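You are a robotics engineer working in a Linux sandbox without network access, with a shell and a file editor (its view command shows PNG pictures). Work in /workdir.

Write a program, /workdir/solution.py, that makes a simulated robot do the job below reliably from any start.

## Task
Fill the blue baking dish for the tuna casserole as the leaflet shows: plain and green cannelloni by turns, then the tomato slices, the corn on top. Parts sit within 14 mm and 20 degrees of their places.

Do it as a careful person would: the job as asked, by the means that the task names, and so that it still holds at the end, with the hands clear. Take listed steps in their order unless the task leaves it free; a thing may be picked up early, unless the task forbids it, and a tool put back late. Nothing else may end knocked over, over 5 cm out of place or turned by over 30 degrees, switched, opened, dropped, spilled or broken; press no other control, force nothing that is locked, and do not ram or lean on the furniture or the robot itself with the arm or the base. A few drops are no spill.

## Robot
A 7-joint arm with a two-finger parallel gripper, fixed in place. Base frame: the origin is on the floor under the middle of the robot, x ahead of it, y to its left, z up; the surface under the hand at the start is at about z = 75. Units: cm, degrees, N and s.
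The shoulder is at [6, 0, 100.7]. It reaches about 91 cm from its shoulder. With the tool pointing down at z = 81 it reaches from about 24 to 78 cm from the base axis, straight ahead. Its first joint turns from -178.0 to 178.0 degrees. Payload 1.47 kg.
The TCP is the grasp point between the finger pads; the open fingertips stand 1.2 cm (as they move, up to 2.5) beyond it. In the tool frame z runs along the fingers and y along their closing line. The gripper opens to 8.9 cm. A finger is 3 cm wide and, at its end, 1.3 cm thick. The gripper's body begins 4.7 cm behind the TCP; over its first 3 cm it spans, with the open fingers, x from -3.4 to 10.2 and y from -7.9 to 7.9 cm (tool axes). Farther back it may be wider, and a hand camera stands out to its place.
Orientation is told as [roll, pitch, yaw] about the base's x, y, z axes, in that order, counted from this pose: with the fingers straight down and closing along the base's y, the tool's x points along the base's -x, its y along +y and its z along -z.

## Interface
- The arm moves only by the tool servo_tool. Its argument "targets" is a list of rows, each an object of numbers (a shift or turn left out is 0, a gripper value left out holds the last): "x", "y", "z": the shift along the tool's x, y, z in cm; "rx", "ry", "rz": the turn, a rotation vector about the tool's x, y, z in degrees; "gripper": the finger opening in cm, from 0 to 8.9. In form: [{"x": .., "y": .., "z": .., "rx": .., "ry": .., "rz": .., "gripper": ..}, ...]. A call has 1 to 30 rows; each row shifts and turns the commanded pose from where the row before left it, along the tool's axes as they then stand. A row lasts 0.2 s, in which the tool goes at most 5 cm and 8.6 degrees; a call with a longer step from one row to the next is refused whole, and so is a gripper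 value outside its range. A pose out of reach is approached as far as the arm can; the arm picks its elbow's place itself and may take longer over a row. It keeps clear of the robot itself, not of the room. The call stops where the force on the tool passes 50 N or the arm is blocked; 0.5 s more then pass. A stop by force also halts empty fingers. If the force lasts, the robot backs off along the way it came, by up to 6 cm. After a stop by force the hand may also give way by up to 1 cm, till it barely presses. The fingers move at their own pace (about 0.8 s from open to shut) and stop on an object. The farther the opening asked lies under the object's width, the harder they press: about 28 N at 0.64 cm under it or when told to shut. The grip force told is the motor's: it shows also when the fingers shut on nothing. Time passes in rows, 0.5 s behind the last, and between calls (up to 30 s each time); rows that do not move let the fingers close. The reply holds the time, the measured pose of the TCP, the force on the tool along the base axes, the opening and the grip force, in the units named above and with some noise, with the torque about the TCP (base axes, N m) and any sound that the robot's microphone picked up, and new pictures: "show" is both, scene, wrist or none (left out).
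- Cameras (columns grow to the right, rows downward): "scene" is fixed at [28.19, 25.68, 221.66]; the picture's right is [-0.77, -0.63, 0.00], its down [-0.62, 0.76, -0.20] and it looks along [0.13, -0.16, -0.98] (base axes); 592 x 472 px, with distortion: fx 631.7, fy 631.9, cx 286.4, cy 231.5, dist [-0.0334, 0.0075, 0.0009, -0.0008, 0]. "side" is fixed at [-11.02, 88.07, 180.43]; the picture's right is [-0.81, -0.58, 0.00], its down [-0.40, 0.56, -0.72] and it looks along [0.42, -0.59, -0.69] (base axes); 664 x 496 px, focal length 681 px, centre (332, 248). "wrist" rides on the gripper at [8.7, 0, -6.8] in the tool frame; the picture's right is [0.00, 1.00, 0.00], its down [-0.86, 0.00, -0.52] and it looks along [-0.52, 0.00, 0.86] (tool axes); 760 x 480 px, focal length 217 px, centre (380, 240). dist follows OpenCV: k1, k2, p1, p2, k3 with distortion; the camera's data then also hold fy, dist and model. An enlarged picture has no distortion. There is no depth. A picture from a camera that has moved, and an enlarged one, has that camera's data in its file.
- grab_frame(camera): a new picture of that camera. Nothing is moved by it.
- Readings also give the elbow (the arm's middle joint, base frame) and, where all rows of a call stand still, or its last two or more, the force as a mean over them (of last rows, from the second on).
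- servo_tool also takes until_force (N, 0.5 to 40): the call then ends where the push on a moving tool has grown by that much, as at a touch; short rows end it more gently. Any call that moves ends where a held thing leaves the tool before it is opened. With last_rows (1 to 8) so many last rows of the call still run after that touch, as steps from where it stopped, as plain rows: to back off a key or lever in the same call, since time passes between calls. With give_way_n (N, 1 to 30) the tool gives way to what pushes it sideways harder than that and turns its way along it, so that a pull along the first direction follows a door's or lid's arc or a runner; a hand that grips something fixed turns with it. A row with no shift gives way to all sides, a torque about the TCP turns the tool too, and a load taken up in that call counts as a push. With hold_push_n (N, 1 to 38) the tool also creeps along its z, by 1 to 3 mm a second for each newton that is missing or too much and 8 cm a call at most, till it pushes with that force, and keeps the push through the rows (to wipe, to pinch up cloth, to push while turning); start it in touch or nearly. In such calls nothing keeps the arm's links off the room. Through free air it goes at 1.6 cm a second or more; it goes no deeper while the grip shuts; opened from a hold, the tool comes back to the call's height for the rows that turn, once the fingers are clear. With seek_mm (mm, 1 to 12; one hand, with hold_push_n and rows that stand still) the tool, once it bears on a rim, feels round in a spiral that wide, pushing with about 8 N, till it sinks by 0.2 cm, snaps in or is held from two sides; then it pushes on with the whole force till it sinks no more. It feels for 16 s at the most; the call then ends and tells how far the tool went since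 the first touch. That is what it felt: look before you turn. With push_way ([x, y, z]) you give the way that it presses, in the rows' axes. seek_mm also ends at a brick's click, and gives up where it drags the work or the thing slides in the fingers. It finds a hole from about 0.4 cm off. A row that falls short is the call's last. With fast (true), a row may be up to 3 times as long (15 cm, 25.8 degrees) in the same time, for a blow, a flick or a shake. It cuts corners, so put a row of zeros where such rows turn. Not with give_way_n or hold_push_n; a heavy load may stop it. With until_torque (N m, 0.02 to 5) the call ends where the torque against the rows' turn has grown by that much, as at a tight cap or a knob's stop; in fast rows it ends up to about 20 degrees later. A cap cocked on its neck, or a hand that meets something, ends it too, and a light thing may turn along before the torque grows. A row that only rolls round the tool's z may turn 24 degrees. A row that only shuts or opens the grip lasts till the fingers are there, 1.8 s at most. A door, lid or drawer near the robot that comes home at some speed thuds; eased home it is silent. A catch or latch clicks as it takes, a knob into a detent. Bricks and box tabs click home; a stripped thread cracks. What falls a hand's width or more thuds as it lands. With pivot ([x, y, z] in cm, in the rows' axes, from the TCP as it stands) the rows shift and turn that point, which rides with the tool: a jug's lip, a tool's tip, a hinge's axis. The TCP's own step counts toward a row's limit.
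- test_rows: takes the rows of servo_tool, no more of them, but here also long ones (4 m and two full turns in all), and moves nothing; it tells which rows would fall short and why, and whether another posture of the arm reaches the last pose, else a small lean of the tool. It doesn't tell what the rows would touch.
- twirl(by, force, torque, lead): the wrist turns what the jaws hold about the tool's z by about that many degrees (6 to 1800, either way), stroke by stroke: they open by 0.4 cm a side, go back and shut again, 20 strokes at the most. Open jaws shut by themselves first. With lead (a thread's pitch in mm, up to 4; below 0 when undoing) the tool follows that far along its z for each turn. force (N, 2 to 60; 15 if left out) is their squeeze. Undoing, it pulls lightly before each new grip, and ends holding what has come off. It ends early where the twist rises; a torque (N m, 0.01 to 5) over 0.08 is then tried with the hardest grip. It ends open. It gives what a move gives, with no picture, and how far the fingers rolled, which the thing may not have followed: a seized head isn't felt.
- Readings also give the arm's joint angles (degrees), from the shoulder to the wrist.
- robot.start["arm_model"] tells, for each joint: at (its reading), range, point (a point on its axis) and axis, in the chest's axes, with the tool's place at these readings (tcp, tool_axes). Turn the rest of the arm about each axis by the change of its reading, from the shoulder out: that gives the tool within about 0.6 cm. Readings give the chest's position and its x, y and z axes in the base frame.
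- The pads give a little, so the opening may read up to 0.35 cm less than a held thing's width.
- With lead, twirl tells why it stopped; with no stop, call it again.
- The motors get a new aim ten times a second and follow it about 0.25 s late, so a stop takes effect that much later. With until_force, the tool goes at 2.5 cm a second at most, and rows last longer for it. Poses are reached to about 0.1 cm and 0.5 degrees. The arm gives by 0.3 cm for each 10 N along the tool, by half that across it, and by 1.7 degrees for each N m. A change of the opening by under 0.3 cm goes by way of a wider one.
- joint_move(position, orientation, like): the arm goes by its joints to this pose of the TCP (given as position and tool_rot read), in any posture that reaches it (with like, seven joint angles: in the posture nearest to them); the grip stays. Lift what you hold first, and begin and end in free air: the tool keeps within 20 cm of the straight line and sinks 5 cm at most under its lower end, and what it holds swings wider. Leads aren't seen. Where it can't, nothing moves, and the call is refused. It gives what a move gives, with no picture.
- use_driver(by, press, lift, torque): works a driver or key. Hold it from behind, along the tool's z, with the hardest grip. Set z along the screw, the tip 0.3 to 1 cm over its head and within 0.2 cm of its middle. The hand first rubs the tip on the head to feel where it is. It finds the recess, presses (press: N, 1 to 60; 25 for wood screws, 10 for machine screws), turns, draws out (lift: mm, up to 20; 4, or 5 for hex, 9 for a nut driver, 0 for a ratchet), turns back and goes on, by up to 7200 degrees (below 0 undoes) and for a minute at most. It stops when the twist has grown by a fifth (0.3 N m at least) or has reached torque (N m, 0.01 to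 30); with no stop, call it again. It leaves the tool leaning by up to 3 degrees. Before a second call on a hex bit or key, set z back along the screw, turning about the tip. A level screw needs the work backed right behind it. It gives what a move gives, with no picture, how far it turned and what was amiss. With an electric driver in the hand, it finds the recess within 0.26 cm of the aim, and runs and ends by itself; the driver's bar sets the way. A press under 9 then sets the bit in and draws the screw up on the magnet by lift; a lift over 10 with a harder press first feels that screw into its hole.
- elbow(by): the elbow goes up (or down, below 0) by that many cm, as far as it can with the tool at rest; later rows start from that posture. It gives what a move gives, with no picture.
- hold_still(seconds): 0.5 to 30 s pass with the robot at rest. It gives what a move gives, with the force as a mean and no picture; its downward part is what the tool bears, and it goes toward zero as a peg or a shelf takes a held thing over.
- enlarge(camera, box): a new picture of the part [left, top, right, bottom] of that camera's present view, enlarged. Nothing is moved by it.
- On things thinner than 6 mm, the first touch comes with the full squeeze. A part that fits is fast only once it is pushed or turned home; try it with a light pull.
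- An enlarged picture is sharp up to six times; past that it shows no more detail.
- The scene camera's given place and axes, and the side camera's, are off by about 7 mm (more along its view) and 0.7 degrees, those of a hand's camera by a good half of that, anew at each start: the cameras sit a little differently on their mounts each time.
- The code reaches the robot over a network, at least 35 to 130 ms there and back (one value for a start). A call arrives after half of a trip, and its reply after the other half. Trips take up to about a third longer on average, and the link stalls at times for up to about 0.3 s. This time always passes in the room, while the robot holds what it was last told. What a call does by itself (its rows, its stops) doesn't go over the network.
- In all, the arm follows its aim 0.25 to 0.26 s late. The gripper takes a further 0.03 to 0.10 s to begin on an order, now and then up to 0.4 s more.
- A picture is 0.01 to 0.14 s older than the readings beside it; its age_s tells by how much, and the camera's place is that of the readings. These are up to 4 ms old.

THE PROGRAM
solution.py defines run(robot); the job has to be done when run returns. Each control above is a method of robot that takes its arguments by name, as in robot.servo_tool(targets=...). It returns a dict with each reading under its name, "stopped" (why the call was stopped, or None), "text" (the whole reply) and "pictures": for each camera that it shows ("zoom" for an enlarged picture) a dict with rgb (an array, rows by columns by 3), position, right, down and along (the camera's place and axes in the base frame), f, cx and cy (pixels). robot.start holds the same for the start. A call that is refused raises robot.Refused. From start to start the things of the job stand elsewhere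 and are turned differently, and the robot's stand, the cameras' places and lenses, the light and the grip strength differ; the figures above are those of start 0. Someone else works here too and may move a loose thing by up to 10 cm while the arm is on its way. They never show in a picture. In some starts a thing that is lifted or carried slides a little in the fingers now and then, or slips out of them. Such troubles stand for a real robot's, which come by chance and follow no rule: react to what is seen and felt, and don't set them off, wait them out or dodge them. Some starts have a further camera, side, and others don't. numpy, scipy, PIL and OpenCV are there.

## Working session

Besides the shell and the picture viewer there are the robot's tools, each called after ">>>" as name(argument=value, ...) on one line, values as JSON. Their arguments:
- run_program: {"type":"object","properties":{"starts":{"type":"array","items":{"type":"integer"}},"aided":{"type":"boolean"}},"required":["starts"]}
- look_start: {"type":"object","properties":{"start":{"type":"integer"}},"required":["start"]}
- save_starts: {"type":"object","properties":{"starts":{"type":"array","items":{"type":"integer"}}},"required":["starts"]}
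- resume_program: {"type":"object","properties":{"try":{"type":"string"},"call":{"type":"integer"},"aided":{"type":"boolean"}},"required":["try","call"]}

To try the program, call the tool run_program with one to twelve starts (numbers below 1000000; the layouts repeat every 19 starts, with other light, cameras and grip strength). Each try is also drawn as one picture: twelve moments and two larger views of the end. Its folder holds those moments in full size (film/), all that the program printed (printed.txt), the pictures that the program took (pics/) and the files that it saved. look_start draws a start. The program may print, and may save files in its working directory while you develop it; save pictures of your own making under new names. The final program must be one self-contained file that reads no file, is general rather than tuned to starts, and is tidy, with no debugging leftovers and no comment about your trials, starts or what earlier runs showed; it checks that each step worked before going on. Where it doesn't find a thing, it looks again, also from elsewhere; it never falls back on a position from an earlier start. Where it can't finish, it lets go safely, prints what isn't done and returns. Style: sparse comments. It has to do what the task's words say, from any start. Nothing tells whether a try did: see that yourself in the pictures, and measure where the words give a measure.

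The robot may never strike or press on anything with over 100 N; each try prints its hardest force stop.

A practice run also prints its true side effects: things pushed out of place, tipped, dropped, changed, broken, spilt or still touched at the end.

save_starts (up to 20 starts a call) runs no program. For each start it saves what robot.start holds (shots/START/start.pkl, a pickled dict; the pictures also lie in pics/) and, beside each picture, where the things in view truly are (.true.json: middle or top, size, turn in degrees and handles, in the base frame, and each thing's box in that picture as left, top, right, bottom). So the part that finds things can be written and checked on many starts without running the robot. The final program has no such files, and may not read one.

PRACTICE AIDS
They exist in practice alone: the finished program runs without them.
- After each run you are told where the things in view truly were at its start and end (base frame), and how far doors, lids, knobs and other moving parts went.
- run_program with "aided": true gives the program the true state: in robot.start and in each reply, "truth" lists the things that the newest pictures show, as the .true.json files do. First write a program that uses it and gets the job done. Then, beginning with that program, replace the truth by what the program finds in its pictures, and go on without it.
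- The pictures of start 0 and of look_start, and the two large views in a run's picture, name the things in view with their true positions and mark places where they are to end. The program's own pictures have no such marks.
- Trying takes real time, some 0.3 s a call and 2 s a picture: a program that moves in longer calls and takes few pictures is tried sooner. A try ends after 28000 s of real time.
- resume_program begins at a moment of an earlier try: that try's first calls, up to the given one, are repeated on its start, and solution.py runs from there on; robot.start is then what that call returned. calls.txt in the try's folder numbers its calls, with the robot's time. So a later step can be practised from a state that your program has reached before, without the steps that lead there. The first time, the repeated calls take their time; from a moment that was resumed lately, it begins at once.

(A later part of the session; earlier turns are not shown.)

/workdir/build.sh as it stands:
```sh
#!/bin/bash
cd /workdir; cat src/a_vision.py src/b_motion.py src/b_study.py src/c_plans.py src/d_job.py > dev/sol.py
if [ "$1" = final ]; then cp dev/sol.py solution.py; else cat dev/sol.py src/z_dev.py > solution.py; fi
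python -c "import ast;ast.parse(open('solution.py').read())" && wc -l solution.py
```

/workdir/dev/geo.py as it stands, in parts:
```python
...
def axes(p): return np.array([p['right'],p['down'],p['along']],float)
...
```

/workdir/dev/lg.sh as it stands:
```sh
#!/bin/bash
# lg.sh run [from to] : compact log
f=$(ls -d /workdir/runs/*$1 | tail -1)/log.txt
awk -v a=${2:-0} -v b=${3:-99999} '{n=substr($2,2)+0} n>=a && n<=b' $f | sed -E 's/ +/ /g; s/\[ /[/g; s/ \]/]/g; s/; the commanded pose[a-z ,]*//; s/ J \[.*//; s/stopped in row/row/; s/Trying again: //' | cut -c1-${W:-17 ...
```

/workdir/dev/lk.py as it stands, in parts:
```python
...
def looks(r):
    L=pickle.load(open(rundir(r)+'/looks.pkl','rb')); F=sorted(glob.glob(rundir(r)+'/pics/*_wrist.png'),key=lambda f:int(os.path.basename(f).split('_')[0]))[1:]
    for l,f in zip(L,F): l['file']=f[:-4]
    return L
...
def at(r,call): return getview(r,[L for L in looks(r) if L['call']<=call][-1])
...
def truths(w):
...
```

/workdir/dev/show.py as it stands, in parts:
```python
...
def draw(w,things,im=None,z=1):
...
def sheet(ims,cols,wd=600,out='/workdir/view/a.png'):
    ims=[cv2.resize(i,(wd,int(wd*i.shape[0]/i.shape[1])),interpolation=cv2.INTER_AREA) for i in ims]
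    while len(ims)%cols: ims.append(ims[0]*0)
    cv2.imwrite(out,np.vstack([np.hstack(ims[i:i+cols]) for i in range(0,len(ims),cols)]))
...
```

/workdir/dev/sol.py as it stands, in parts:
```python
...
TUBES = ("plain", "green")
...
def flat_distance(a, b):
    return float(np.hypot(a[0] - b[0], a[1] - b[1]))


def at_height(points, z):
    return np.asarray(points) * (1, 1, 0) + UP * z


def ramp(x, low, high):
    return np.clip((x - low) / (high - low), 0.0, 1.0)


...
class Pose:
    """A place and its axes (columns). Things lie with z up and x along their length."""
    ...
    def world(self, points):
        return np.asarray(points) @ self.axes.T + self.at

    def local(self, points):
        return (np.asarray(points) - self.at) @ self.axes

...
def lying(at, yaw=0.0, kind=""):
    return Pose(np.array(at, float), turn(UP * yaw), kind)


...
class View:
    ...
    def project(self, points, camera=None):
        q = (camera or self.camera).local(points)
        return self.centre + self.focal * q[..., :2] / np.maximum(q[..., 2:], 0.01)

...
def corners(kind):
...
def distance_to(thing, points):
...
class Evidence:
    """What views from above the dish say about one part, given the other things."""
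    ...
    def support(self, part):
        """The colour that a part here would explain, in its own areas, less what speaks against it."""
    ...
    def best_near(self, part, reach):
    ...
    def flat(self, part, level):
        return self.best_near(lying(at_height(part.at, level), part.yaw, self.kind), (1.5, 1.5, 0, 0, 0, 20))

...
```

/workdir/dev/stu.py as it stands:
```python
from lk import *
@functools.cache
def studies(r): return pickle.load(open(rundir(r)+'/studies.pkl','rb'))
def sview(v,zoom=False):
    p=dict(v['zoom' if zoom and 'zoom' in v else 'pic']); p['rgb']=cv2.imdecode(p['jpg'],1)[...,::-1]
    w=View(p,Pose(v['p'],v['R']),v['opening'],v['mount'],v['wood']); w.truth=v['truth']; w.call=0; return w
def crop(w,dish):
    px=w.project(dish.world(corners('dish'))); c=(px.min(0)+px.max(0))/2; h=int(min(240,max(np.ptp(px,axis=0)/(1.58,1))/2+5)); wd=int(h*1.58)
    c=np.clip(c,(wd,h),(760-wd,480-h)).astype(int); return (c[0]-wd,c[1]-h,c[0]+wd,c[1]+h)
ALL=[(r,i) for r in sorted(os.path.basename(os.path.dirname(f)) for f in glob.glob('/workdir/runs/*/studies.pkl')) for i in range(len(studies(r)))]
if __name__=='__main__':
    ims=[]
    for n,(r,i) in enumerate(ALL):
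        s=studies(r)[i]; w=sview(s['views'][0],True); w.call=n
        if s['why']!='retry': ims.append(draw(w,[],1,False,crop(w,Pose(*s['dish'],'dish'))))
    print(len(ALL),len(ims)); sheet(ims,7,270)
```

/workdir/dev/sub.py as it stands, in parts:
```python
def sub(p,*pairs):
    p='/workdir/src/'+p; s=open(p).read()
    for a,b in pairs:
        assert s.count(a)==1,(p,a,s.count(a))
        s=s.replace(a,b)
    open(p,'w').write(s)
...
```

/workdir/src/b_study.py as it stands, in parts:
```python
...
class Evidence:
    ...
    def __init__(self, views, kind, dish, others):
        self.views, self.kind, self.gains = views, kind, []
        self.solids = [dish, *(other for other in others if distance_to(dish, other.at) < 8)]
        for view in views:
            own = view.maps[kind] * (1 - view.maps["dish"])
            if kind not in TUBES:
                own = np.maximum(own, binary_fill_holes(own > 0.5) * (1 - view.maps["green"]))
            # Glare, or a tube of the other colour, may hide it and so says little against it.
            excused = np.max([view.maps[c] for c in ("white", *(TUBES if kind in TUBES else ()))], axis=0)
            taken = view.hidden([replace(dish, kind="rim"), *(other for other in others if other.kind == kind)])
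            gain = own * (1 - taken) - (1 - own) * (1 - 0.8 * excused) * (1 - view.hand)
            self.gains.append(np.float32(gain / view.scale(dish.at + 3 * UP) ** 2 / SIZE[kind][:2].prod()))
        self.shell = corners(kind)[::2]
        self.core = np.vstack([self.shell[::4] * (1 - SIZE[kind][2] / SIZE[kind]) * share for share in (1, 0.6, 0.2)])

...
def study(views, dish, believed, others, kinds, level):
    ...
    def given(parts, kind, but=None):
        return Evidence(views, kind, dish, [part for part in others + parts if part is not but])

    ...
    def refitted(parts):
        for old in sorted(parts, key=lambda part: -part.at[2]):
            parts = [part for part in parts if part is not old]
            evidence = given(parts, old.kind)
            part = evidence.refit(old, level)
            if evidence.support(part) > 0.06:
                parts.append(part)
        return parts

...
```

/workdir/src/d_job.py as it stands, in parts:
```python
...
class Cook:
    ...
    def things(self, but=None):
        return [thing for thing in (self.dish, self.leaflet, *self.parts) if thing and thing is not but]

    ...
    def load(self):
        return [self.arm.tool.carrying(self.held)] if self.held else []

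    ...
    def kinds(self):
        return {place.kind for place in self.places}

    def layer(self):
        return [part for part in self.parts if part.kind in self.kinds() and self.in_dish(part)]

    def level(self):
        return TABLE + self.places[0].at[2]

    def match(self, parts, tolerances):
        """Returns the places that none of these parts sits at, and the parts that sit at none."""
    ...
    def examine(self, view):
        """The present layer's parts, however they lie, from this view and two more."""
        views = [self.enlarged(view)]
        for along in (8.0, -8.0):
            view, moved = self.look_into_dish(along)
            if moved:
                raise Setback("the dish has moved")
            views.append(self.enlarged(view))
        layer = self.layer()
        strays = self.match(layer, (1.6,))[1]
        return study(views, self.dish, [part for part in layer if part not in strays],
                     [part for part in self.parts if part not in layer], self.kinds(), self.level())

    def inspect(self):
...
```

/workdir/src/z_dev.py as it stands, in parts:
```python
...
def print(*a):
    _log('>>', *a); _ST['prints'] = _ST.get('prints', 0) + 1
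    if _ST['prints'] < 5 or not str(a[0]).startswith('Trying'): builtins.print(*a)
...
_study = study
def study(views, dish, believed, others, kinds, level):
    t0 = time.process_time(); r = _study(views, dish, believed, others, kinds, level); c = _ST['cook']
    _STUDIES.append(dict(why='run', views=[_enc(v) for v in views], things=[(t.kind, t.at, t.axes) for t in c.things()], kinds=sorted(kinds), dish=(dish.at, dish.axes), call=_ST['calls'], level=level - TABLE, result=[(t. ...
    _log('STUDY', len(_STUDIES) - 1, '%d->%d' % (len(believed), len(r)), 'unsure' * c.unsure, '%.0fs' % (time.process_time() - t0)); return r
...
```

View /workdir/view/a.png

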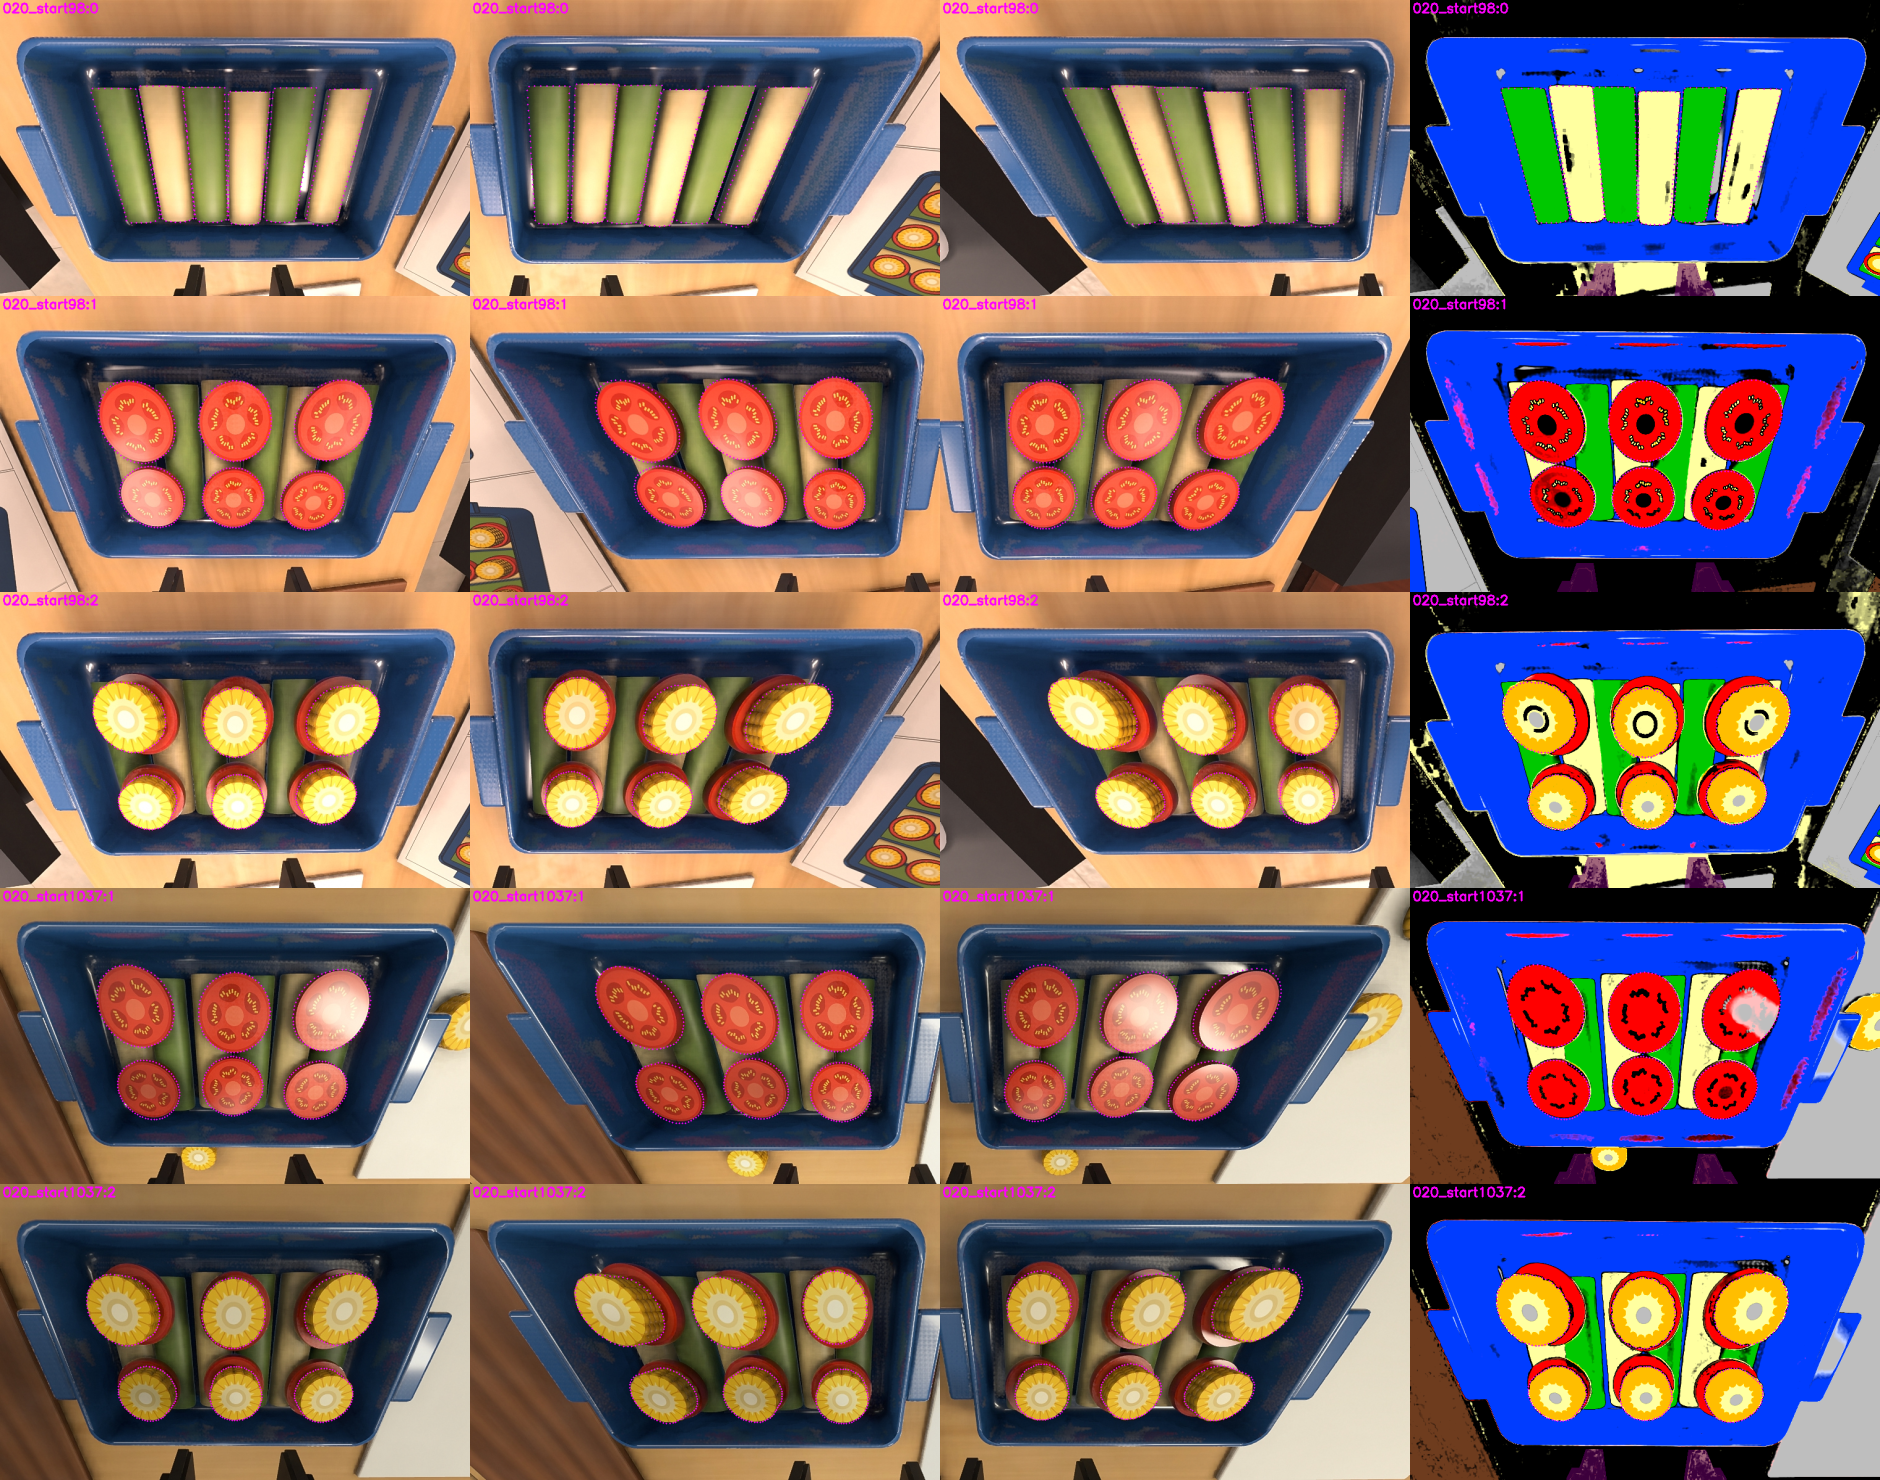

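```bash
cd /workdir/dev; cat > ev5.py <<'EOF'
# margins free-vs-flat on the runs' own studies
from stu import *
from multiprocessing import Pool
def job(a):
    r,i=a; s=studies(r)[i]; dish=Pose(*s['dish'],'dish'); V=[sview(v) for v in s['views']]; lev=75+s['level']
    P=[lying(at_height(a,lev),Pose(a,x).yaw,k) for k,a,x in s['result']]; out=[]
    for p in P:
        e=Evidence(V,p.kind,dish,[q for q in P if q is not p]); f=e.flat(p,lev)
        g=e.best_near(f,(1.5, 1.5, 2, 60, 30, 20) if p.kind in TUBES else (1.5, 1.5, 2, 60, 60, 0))
        out.append('%s%.0f s%.0f m%.1f z%.1f t%.0f'%(p.kind[0],dish.local(p.at)[0],100*e.support(f),100*(e.support(g)-e.support(f)),g.at[2]-lev,g.tilt))
    return '%s:%d '%(r[9:],i)+' | '.join(out)
if __name__=='__main__':
    J=[(a.split(':')[0],int(a.split(':')[1])) for a in sys.argv[1:]]
    with Pool(2) as Q: print(*Q.map(job,J,1),sep='\n')
EOF
export OMP_NUM_THREADS=1; time python ev5.py 020_start{98,1018,1037}:{0,1,2} 020_start{1047,1097,1095}:0 020_start{1086,1030}:1
```

```text
98:0 p-8 s69 m5.4 z0.3 t33 | g2 s99 m0.7 z0.1 t1 | g-4 s98 m0.8 z0.1 t1 | p6 s87 m1.1 z0.2 t0 | p-1 s90 m1.5 z0.3 t4 | g9 s100 m1.5 z0.2 t13
98:1 t-7 s109 m0.9 z0.2 t4 | t-7 s69 m0.5 z0.1 t2 | t7 s68 m0.2 z0.0 t1 | t7 s112 m0.3 z0.1 t2 | t0 s108 m0.3 z-0.0 t2 | t-0 s68 m0.0 z0.0 t0
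98:2 c-7 s150 m0.2 z0.0 t1 | c-7 s97 m0.0 z0.0 t0 | c-0 s91 m0.6 z0.1 t1 | c7 s94 m0.5 z0.1 t3 | c7 s156 m0.8 z0.1 t1 | c0 s143 m2.1 z0.1 t2
1018:0 g-5 s100 m0.5 z0.1 t2 | g2 s98 m1.0 z0.1 t1 | p-2 s97 m1.5 z0.2 t2 | p5 s102 m0.1 z0.0 t0 | p-8 s98 m0.0 z0.0 t0 | g8 s94 m0.6 z0.1 t1
1018:1 t0 s106 m0.0 z-0.0 t0 | t7 s108 m0.2 z0.0 t1 | t7 s69 m0.4 z0.1 t1 | t-7 s67 m0.8 z0.1 t3 | t-7 s114 m0.0 z-0.0 t1 | t0 s67 m1.0 z0.1 t4
1018:2 c0 s145 m0.9 z0.1 t1 | c-7 s97 m0.1 z0.0 t1 | c-7 s154 m0.0 z0.0 t0 | c7 s95 m0.6 z0.0 t2 | c7 s151 m0.1 z0.0 t1 | c0 s93 m0.6 z0.1 t1
1037:0 g-5 s99 m0.7 z0.1 t1 | g2 s99 m0.2 z0.1 t0 | p-2 s99 m0.1 z0.0 t1 | p-8 s94 m0.5 z0.1 t1 | p5 s101 m0.5 z0.0 t3 | g8 s96 m0.1 z-0.0 t1
1037:1 t-7 s65 m1.2 z0.1 t6 | t0 s108 m0.1 z-0.0 t1 | t-7 s119 m0.1 z-0.0 t0 | t7 s69 m0.5 z-0.0 t1 | t7 s103 m0.8 z-0.0 t3 | t0 s68 m0.7 z0.0 t5
1037:2 c-7 s95 m0.2 z-0.0 t1 | c-7 s159 m0.6 z0.0 t3 | c-0 s149 m0.2 z0.0 t1 | c7 s159 m1.5 z-0.1 t5 | c7 s95 m0.5 z-0.1 t2 | c0 s92 m0.0 z0.0 t0
1047:0 g-5 s100 m1.1 z0.1 t0 | g2 s100 m0.5 z0.1 t0 | p-2 s100 m1.0 z0.2 t6 | p-9 s99 m0.0 z-0.0 t0 | p5 s98 m0.0 z0.0 t0
1097:0 g-5 s101 m1.4 z0.2 t1 | p-8 s97 m1.5 z0.2 t1 | p-2 s98 m0.9 z0.2 t1
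1095:0 g-5 s104 m0.9 z0.1 t0 | g2 s102 m0.0 z0.0 t0 | p-2 s101 m1.6 z0.1 t13 | p-8 s103 m0.0 z0.0 t0
1086:1 g-5 s102 m1.4 z0.1 t5 | p-8 s92 m0.1 z0.0 t1
1030:1 g-5 s102 m0.3 z0.0 t1 | p-8 s74 m0.5 z0.0 t2
real	1m52.889s
user	3m23.840s
sys	0m1.890s
```

```bash
cd /workdir/dev; cat > /tmp/v.py <<'EOF'
from stu import *
ims=[]
for r,i in (('020_start98',0),('020_start1030',1)):
    s=studies(r)[i]; V=[sview(v) for v in s['views']]; print([w.wood for w in V],[v['wood'] for v in s['views']])
    ims+=[draw(w,[],1,1) for w in V]
sheet(ims,3,560)
EOF
PYTHONPATH=. python /tmp/v.py
```

```text
Traceback (most recent call last):
  File "/tmp/v.py", line 1, in <module>
    from stu import *
  File "/workdir/dev/stu.py", line 1, in <module>
    from lk import *
  File "/workdir/dev/lk.py", line 1, in <module>
    from sol import *
  File "/workdir/dev/sol.py", line 11, in <module>
    import cv2
ModuleNotFoundError: No module named 'cv2'
```

View /workdir/view/a.png

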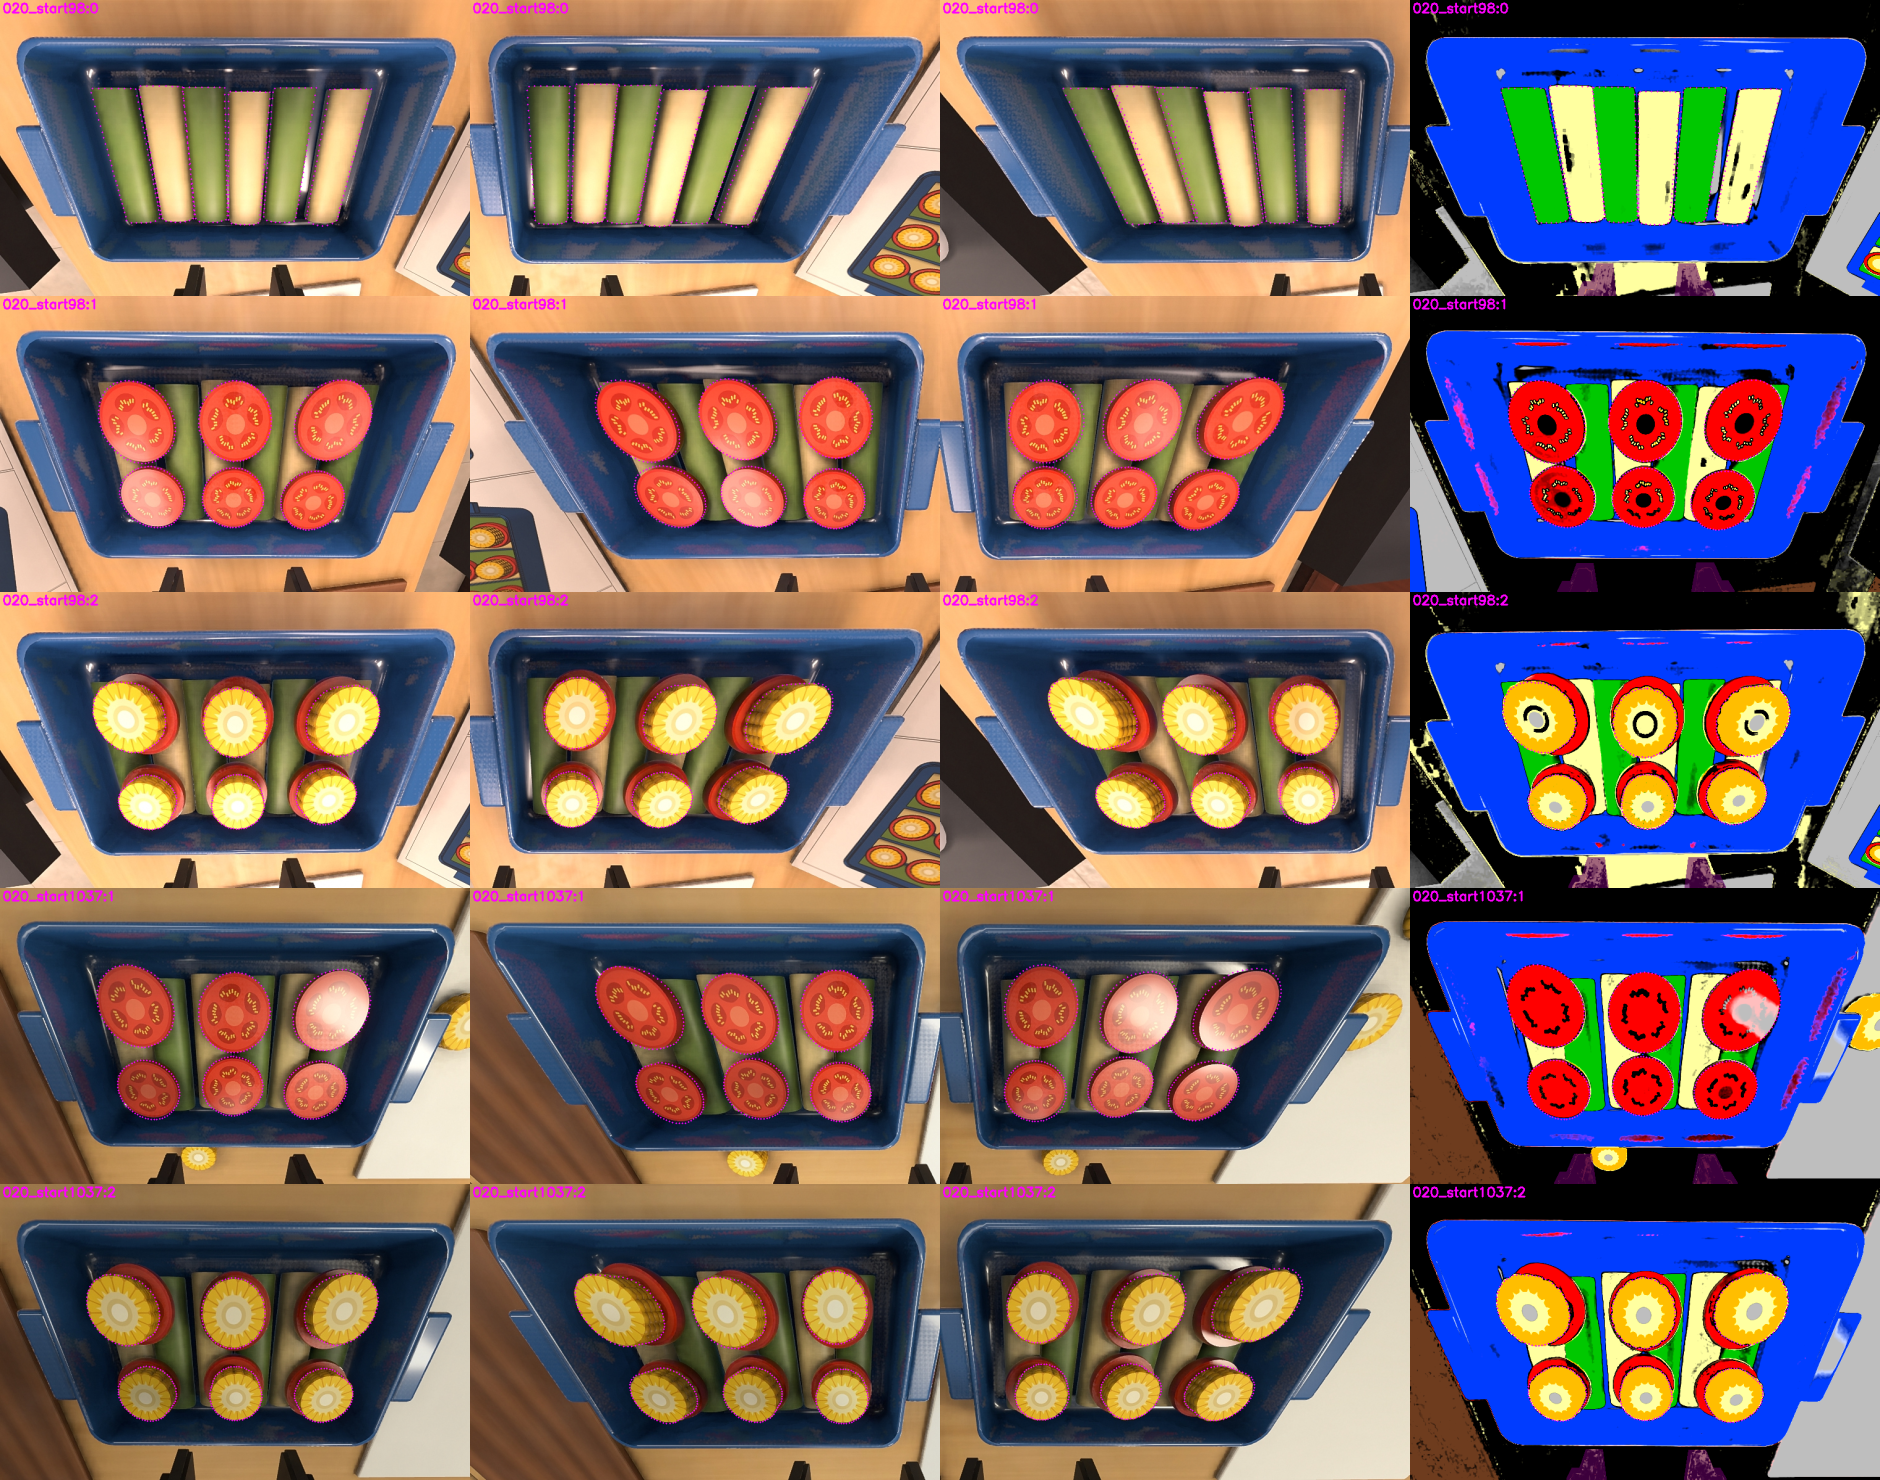

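```bash
cd /workdir/dev; cp /tmp/v.py v.py; python v.py
```

```text
[(0.3480367660522461, 0.39844441413879395, 199.85794067382812), (0.3421628475189209, 0.39046216011047363, 204.07122802734375), (0.3427097797393799, 0.3895833492279053, 192.69570922851562)] [(0.3499484062194824, 0.4134066104888916, 206.73513793945312), (0.3499484062194824, 0.4134066104888916, 206.73513793945312), (0.3499484062194824, 0.4134066104888916, 206.73513793945312)]
[(0.23161101341247559, 0.3289656639099121, 250.6879119873047), (0.23161101341247559, 0.3289656639099121, 250.6879119873047), (0.22582268714904785, 0.3189356327056885, 242.79495239257812)] [(0.23161101341247559, 0.3289656639099121, 250.6879119873047), (0.23161101341247559, 0.3289656639099121, 250.6879119873047), (0.23161101341247559, 0.3289656639099121, 250.6879119873047)]
```

View /workdir/view/a.png

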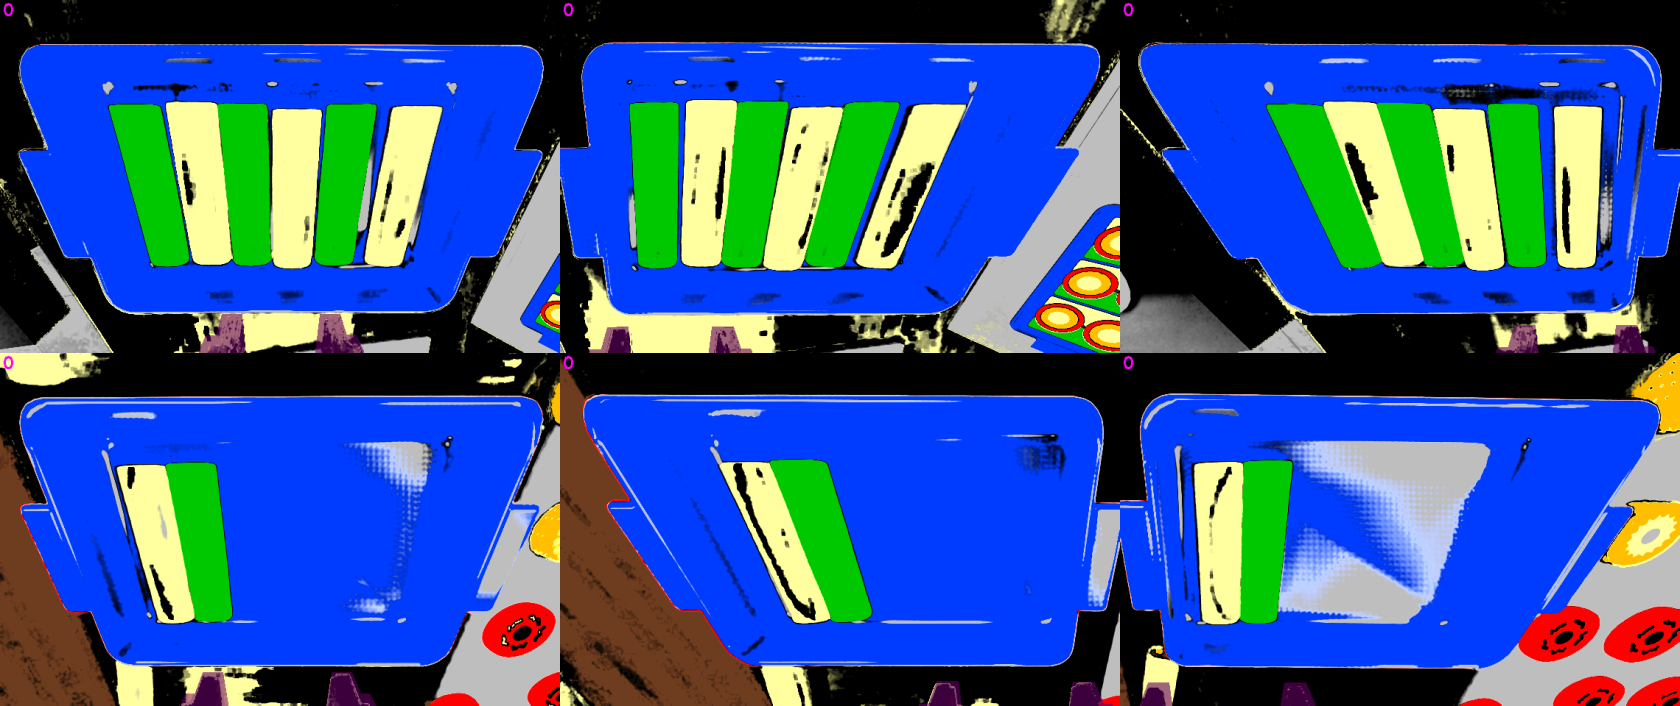

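```bash
cd /workdir/dev; cat > e.py <<'EOF'
from sub import *
sub('b_study.py',
("""    \"\"\"What views from above the dish say about one part, given the other things.\"\"\"""","""    \"\"\"What views from above the dish say about one part, given the others of its layer.\"\"\""""),
("[dish, *(other for other in others if distance_to(dish, other.at) < 8)]","[dish, *others]"),
("""            if kind not in TUBES:
                own = np.maximum(own, binary_fill_holes(own > 0.5) * (1 - view.maps["green"]))
""","""            if kind == "plain":
                own = np.maximum(own, ramp(view.rgb[..., 0], 235, 245) * (1 - view.maps["white"]))
            elif kind != "green":
                own = np.maximum(own, binary_fill_holes(own > 0.5) * (1 - view.maps["green"]))
"""),
("def study(views, dish, believed, others, kinds, level):","def study(views, dish, believed, kinds, level):"),
("for part in others + parts if","for part in parts if"))
sub('d_job.py',
("""        layer = self.layer()
        strays = self.match(layer, (1.6,))[1]
        return study(views, self.dish, [part for part in layer if part not in strays],
                     [part for part in self.parts if part not in layer], self.kinds(), self.level())
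""","""        strays = self.match(self.layer(), (1.6,))[1]
        believed = [part for part in self.layer() if part not in strays]
        return study(views, self.dish, believed, self.kinds(), self.level())
"""))
sub('z_dev.py',("def study(views, dish, believed, others, kinds, level):","def study(views, dish, believed, kinds, level):"),("_study(views, dish, believed, others, kinds, level)","_study(views, dish, believed, kinds, level)"))
EOF
python e.py; ../build.sh; sed -i 's/,others,s\[.kinds.\]/,s["kinds"]/' ev4.py; export OMP_NUM_THREADS=1; python ev5.py 020_start98:0 020_start{1047,1097,1095}:0 020_start{1086,1030}:1  020_start{1086,1030}:3
```

```text
1742 solution.py
98:0 p-8 s90 m5.2 z0.2 t30 | g2 s99 m0.7 z0.1 t1 | g-4 s98 m0.8 z0.1 t1 | p6 s101 m1.1 z0.2 t1 | p-1 s95 m1.6 z0.3 t2 | g9 s100 m1.5 z0.2 t13
1047:0 g-5 s100 m1.1 z0.1 t0 | g2 s100 m0.5 z0.1 t0 | p-2 s100 m1.0 z0.2 t6 | p-9 s99 m0.0 z-0.0 t0 | p5 s98 m0.0 z0.0 t0
1097:0 g-5 s101 m1.4 z0.2 t1 | p-8 s97 m1.5 z0.2 t1 | p-2 s98 m0.9 z0.2 t1
1095:0 g-5 s104 m0.9 z0.1 t0 | g2 s102 m0.0 z0.0 t0 | p-2 s101 m1.1 z0.2 t5 | p-8 s103 m0.0 z0.0 t0
1086:1 g-5 s102 m1.4 z0.1 t5 | p-8 s101 m0.1 z0.0 t0
1030:1 g-5 s102 m0.3 z0.0 t1 | p-8 s95 m0.6 z0.1 t1
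1086:3 p-9 s100 m2.9 z0.2 t21 | g3 s103 m0.2 z0.1 t1
1030:3 p-8 s96 m1.6 z0.1 t14 | g3 s104 m0.0 z0.0 t0
```

```bash
cd /workdir/dev; cat > v.py <<'EOF'
from stu import *
s=studies('020_start98')[0]; V=[sview(v) for v in s['views']]; dish=Pose(*s['dish'],'dish'); P=[Pose(a,x,k) for k,a,x in s['result']]; p=P[0]
e=Evidence(V,p.kind,dish,P[1:]); f=e.flat(p,76.8); print(dish.local(f.at),f.yaw,dish.local(p.at),p.axes.T@dish.axes,[t.t for t in truths(V[0]) if flat_distance(t.at,p.at)<1])
ims=[]
for q in (f,p):
  for w in V:
    c=w.project(p.at).astype(int); x=int(np.clip(c[0],110,650)); im=cv2.resize(w.rgb.astype(np.uint8)[...,::-1].copy(),None,fx=2,fy=2)
    cv2.polylines(im,[np.int32(cv2.convexHull(np.float32(w.project(q.world(corners('plain')))+.5))*2)],True,(255,0,255),1)
    ims.append(im[200:800,2*x-150:2*x+150])
sheet(ims,6,300)
EOF
python v.py; ./lg.sh 020_start98 20 70
```

```text
[-8.21  0.12  1.8 ] 80.4657605693728 [-8.19  0.12  2.09] [[ 0.01 -1.    0.01]
 [ 0.84  0.01  0.54]
 [-0.54  0.    0.84]] [{'name': 'plain cannelloni', 'centre': [54.2, -1.8, 76.8], 'size': [3.1, 10.5, 2.4], 'yaw': -9.0, 'tilt': 0, 'foot_top_z': [75.6, 78.0]}]
 63 #23 PICK plain [13.55 -19.32 2.29] err [0.11 -0.05 -0.09] yaw 0 tilt 1/0 post [37. -53. 0. 0.] 4.9
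 70 #26 feel short 0.06 off [-0.1 0.05] F [0.1, 0.7, 0.7] 
 71 #27 grip 1.60 -> 3.10 27.8 F [0.5, -0.3, 0.1]
 78 #31 held change [-0.06 0.12 -0.06] 0 share 0.95
 78 #31 over: dish [0.17 0.15 0.01] yaw -0 tilt 0/0 | held [0.2 0.15 -0.05] yaw -0 tilt 4/3
 80 #33 PUT [-8.75 0.] at [-8.3 0. 2.] tilt 4 fall 0.2 held [0.16 0.12 2.09] post [48. 83. 4. -1.]
 85 #34 feel short -0.03 off [0.07 -0.11] F [-0.2, 0.0, -0.1] 
 86 #35 grip 3.55 -> 3.51 0.2 F [-0.4, -0.1, -0.3]
 90 #38 SEE p0.5,0.1,-0.0/0(0.4)
 102 #42 PICK green [3.44 -12.56 1.23] err [0.1 -0.07 -0.04] yaw 0 tilt 0/0 post [41. -20. -0. -7.] 4.9
 108 #45 feel short 0.05 off [-0.02 -0.] F [-0.7, 0.2, 0.1] 
 109 #46 grip 1.60 -> 3.18 27.6 F [-0.3, 0.2, 1.2]
 115 #50 held change [-0.04 0.11 0.01] 0 share 0.95
 115 #50 over: dish [0.19 0.11 0.02] yaw -1 tilt 0/0 | held [0.11 0.12 -0.04] yaw -1 tilt 0/1
 117 #52 PUT [-5.25 0.] at [-4.98 -0. 3.4] tilt 0 fall 1.6 held [0.06 0.11 2.05] post [45. 82. 7. -1.]
 122 #53 feel short -0.00 off [0.03 -0.17] F [0.1, 0.5, -0.9] 
 123 #54 grip 3.56 -> 3.51 0.0 F [-0.4, -0.3, -0.1]
 126 #57 SEE p0.4,0.1,-0.0/4(0.4) g1.0,-0.0,-0.0/1(1.0)
 134 #61 PICK plain [16.13 -25.46 2.29] err [0.38 0. -0.09] yaw -0 tilt 2/0 post [40. -42. 0. 0.] 4.9
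 141 #64 feel short 0.23 off [-0.01 -0.07] F [-0.2, -0.9, 0.1] 
 142 #65 grip 1.60 -> 3.14 27.2 F [-0.2, 0.1, -0.2]
 149 #69 held change [0.21 0.14 -0.01] 1 share 0.93
 149 #69 over: dish [0.14 0.12 -0.] yaw -0 tilt 0/0 | held [0.15 0.16 -0.13] yaw 0 tilt 0/0
```

View /workdir/view/a.png

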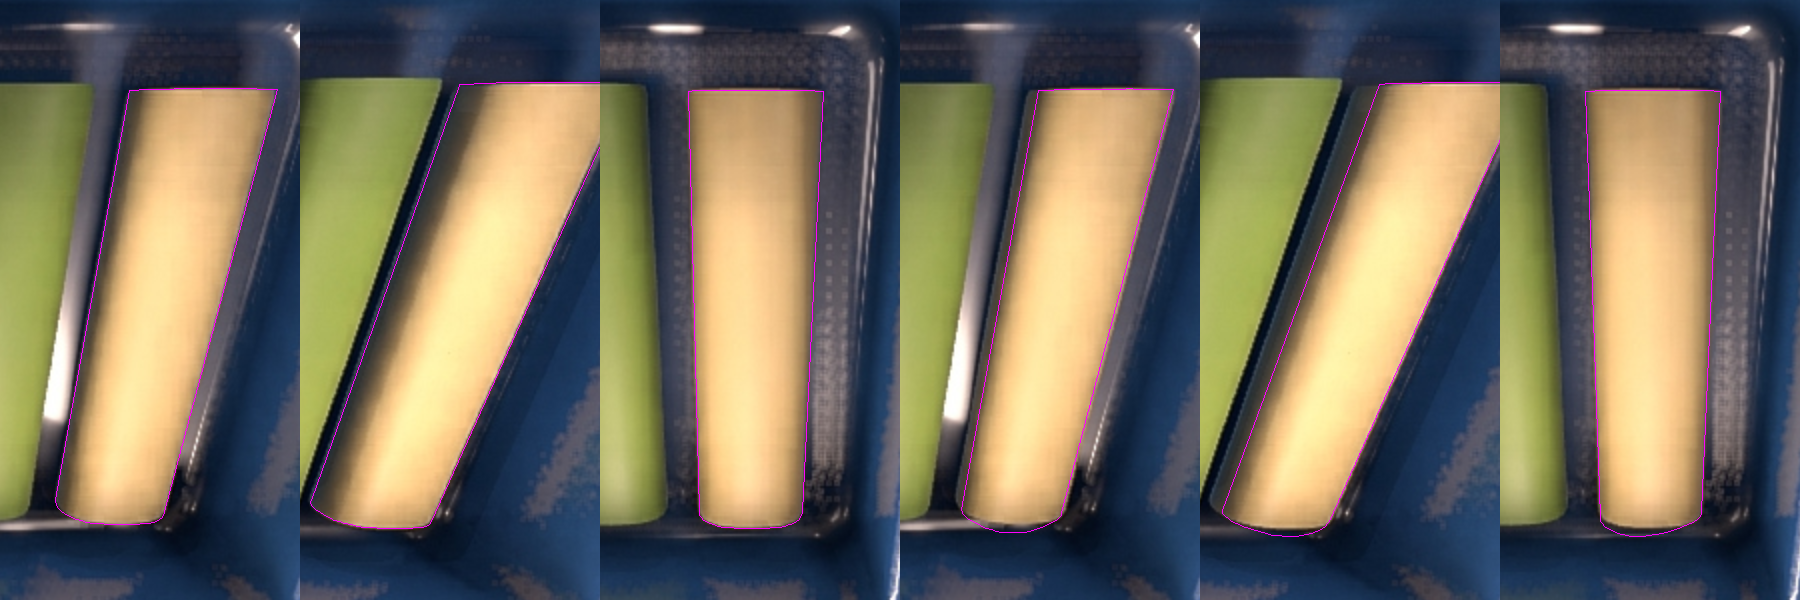

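```bash
cd /workdir/dev; cat > v.py <<'EOF'
from lk import *
for d in sorted(glob.glob('/workdir/runs/*')):
    if not os.path.exists(d+'/looks.pkl'): continue
    seen=set()
    for L in pickle.load(open(d+'/looks.pkl','rb')):
        if L['held']: continue
        D=[t for t in L['truth'] or [] if t['name'][:4]=='blue']
        for t in L['truth'] or []:
            tt=min(t['tilt'],180-t['tilt']) if 'tilt' in t else 0
            if 'cannel' in t['name'] and tt>17 and t['centre'][2]<77.9 and D:
                q=lying(D[0]['centre'],D[0]['yaw']).local(t['centre']); key=(round(q[0]),round(tt/10))
                if key not in seen: seen.add(key); print(d[14:],L['call'],t['name'][:5],q[:2],t['centre'][2],t['tilt'],t.get('foot_top_z'))
EOF
python v.py | head -40
```

```text
008_start14 133 plain [5.66 0.41] 77.1 45 [75.2, 79.1]
008_start14 167 spina [ 8.53 -0.04] 77.1 43 [75.2, 79.0]
010_start58 4 plain [-17.32 -16.19] 76.4 34 [74.6, 78.3]
013_start77 4 plain [-17.32 -16.19] 76.4 34 [74.6, 78.3]
014_start96 4 plain [-17.32 -16.19] 76.4 34 [74.6, 78.3]
```

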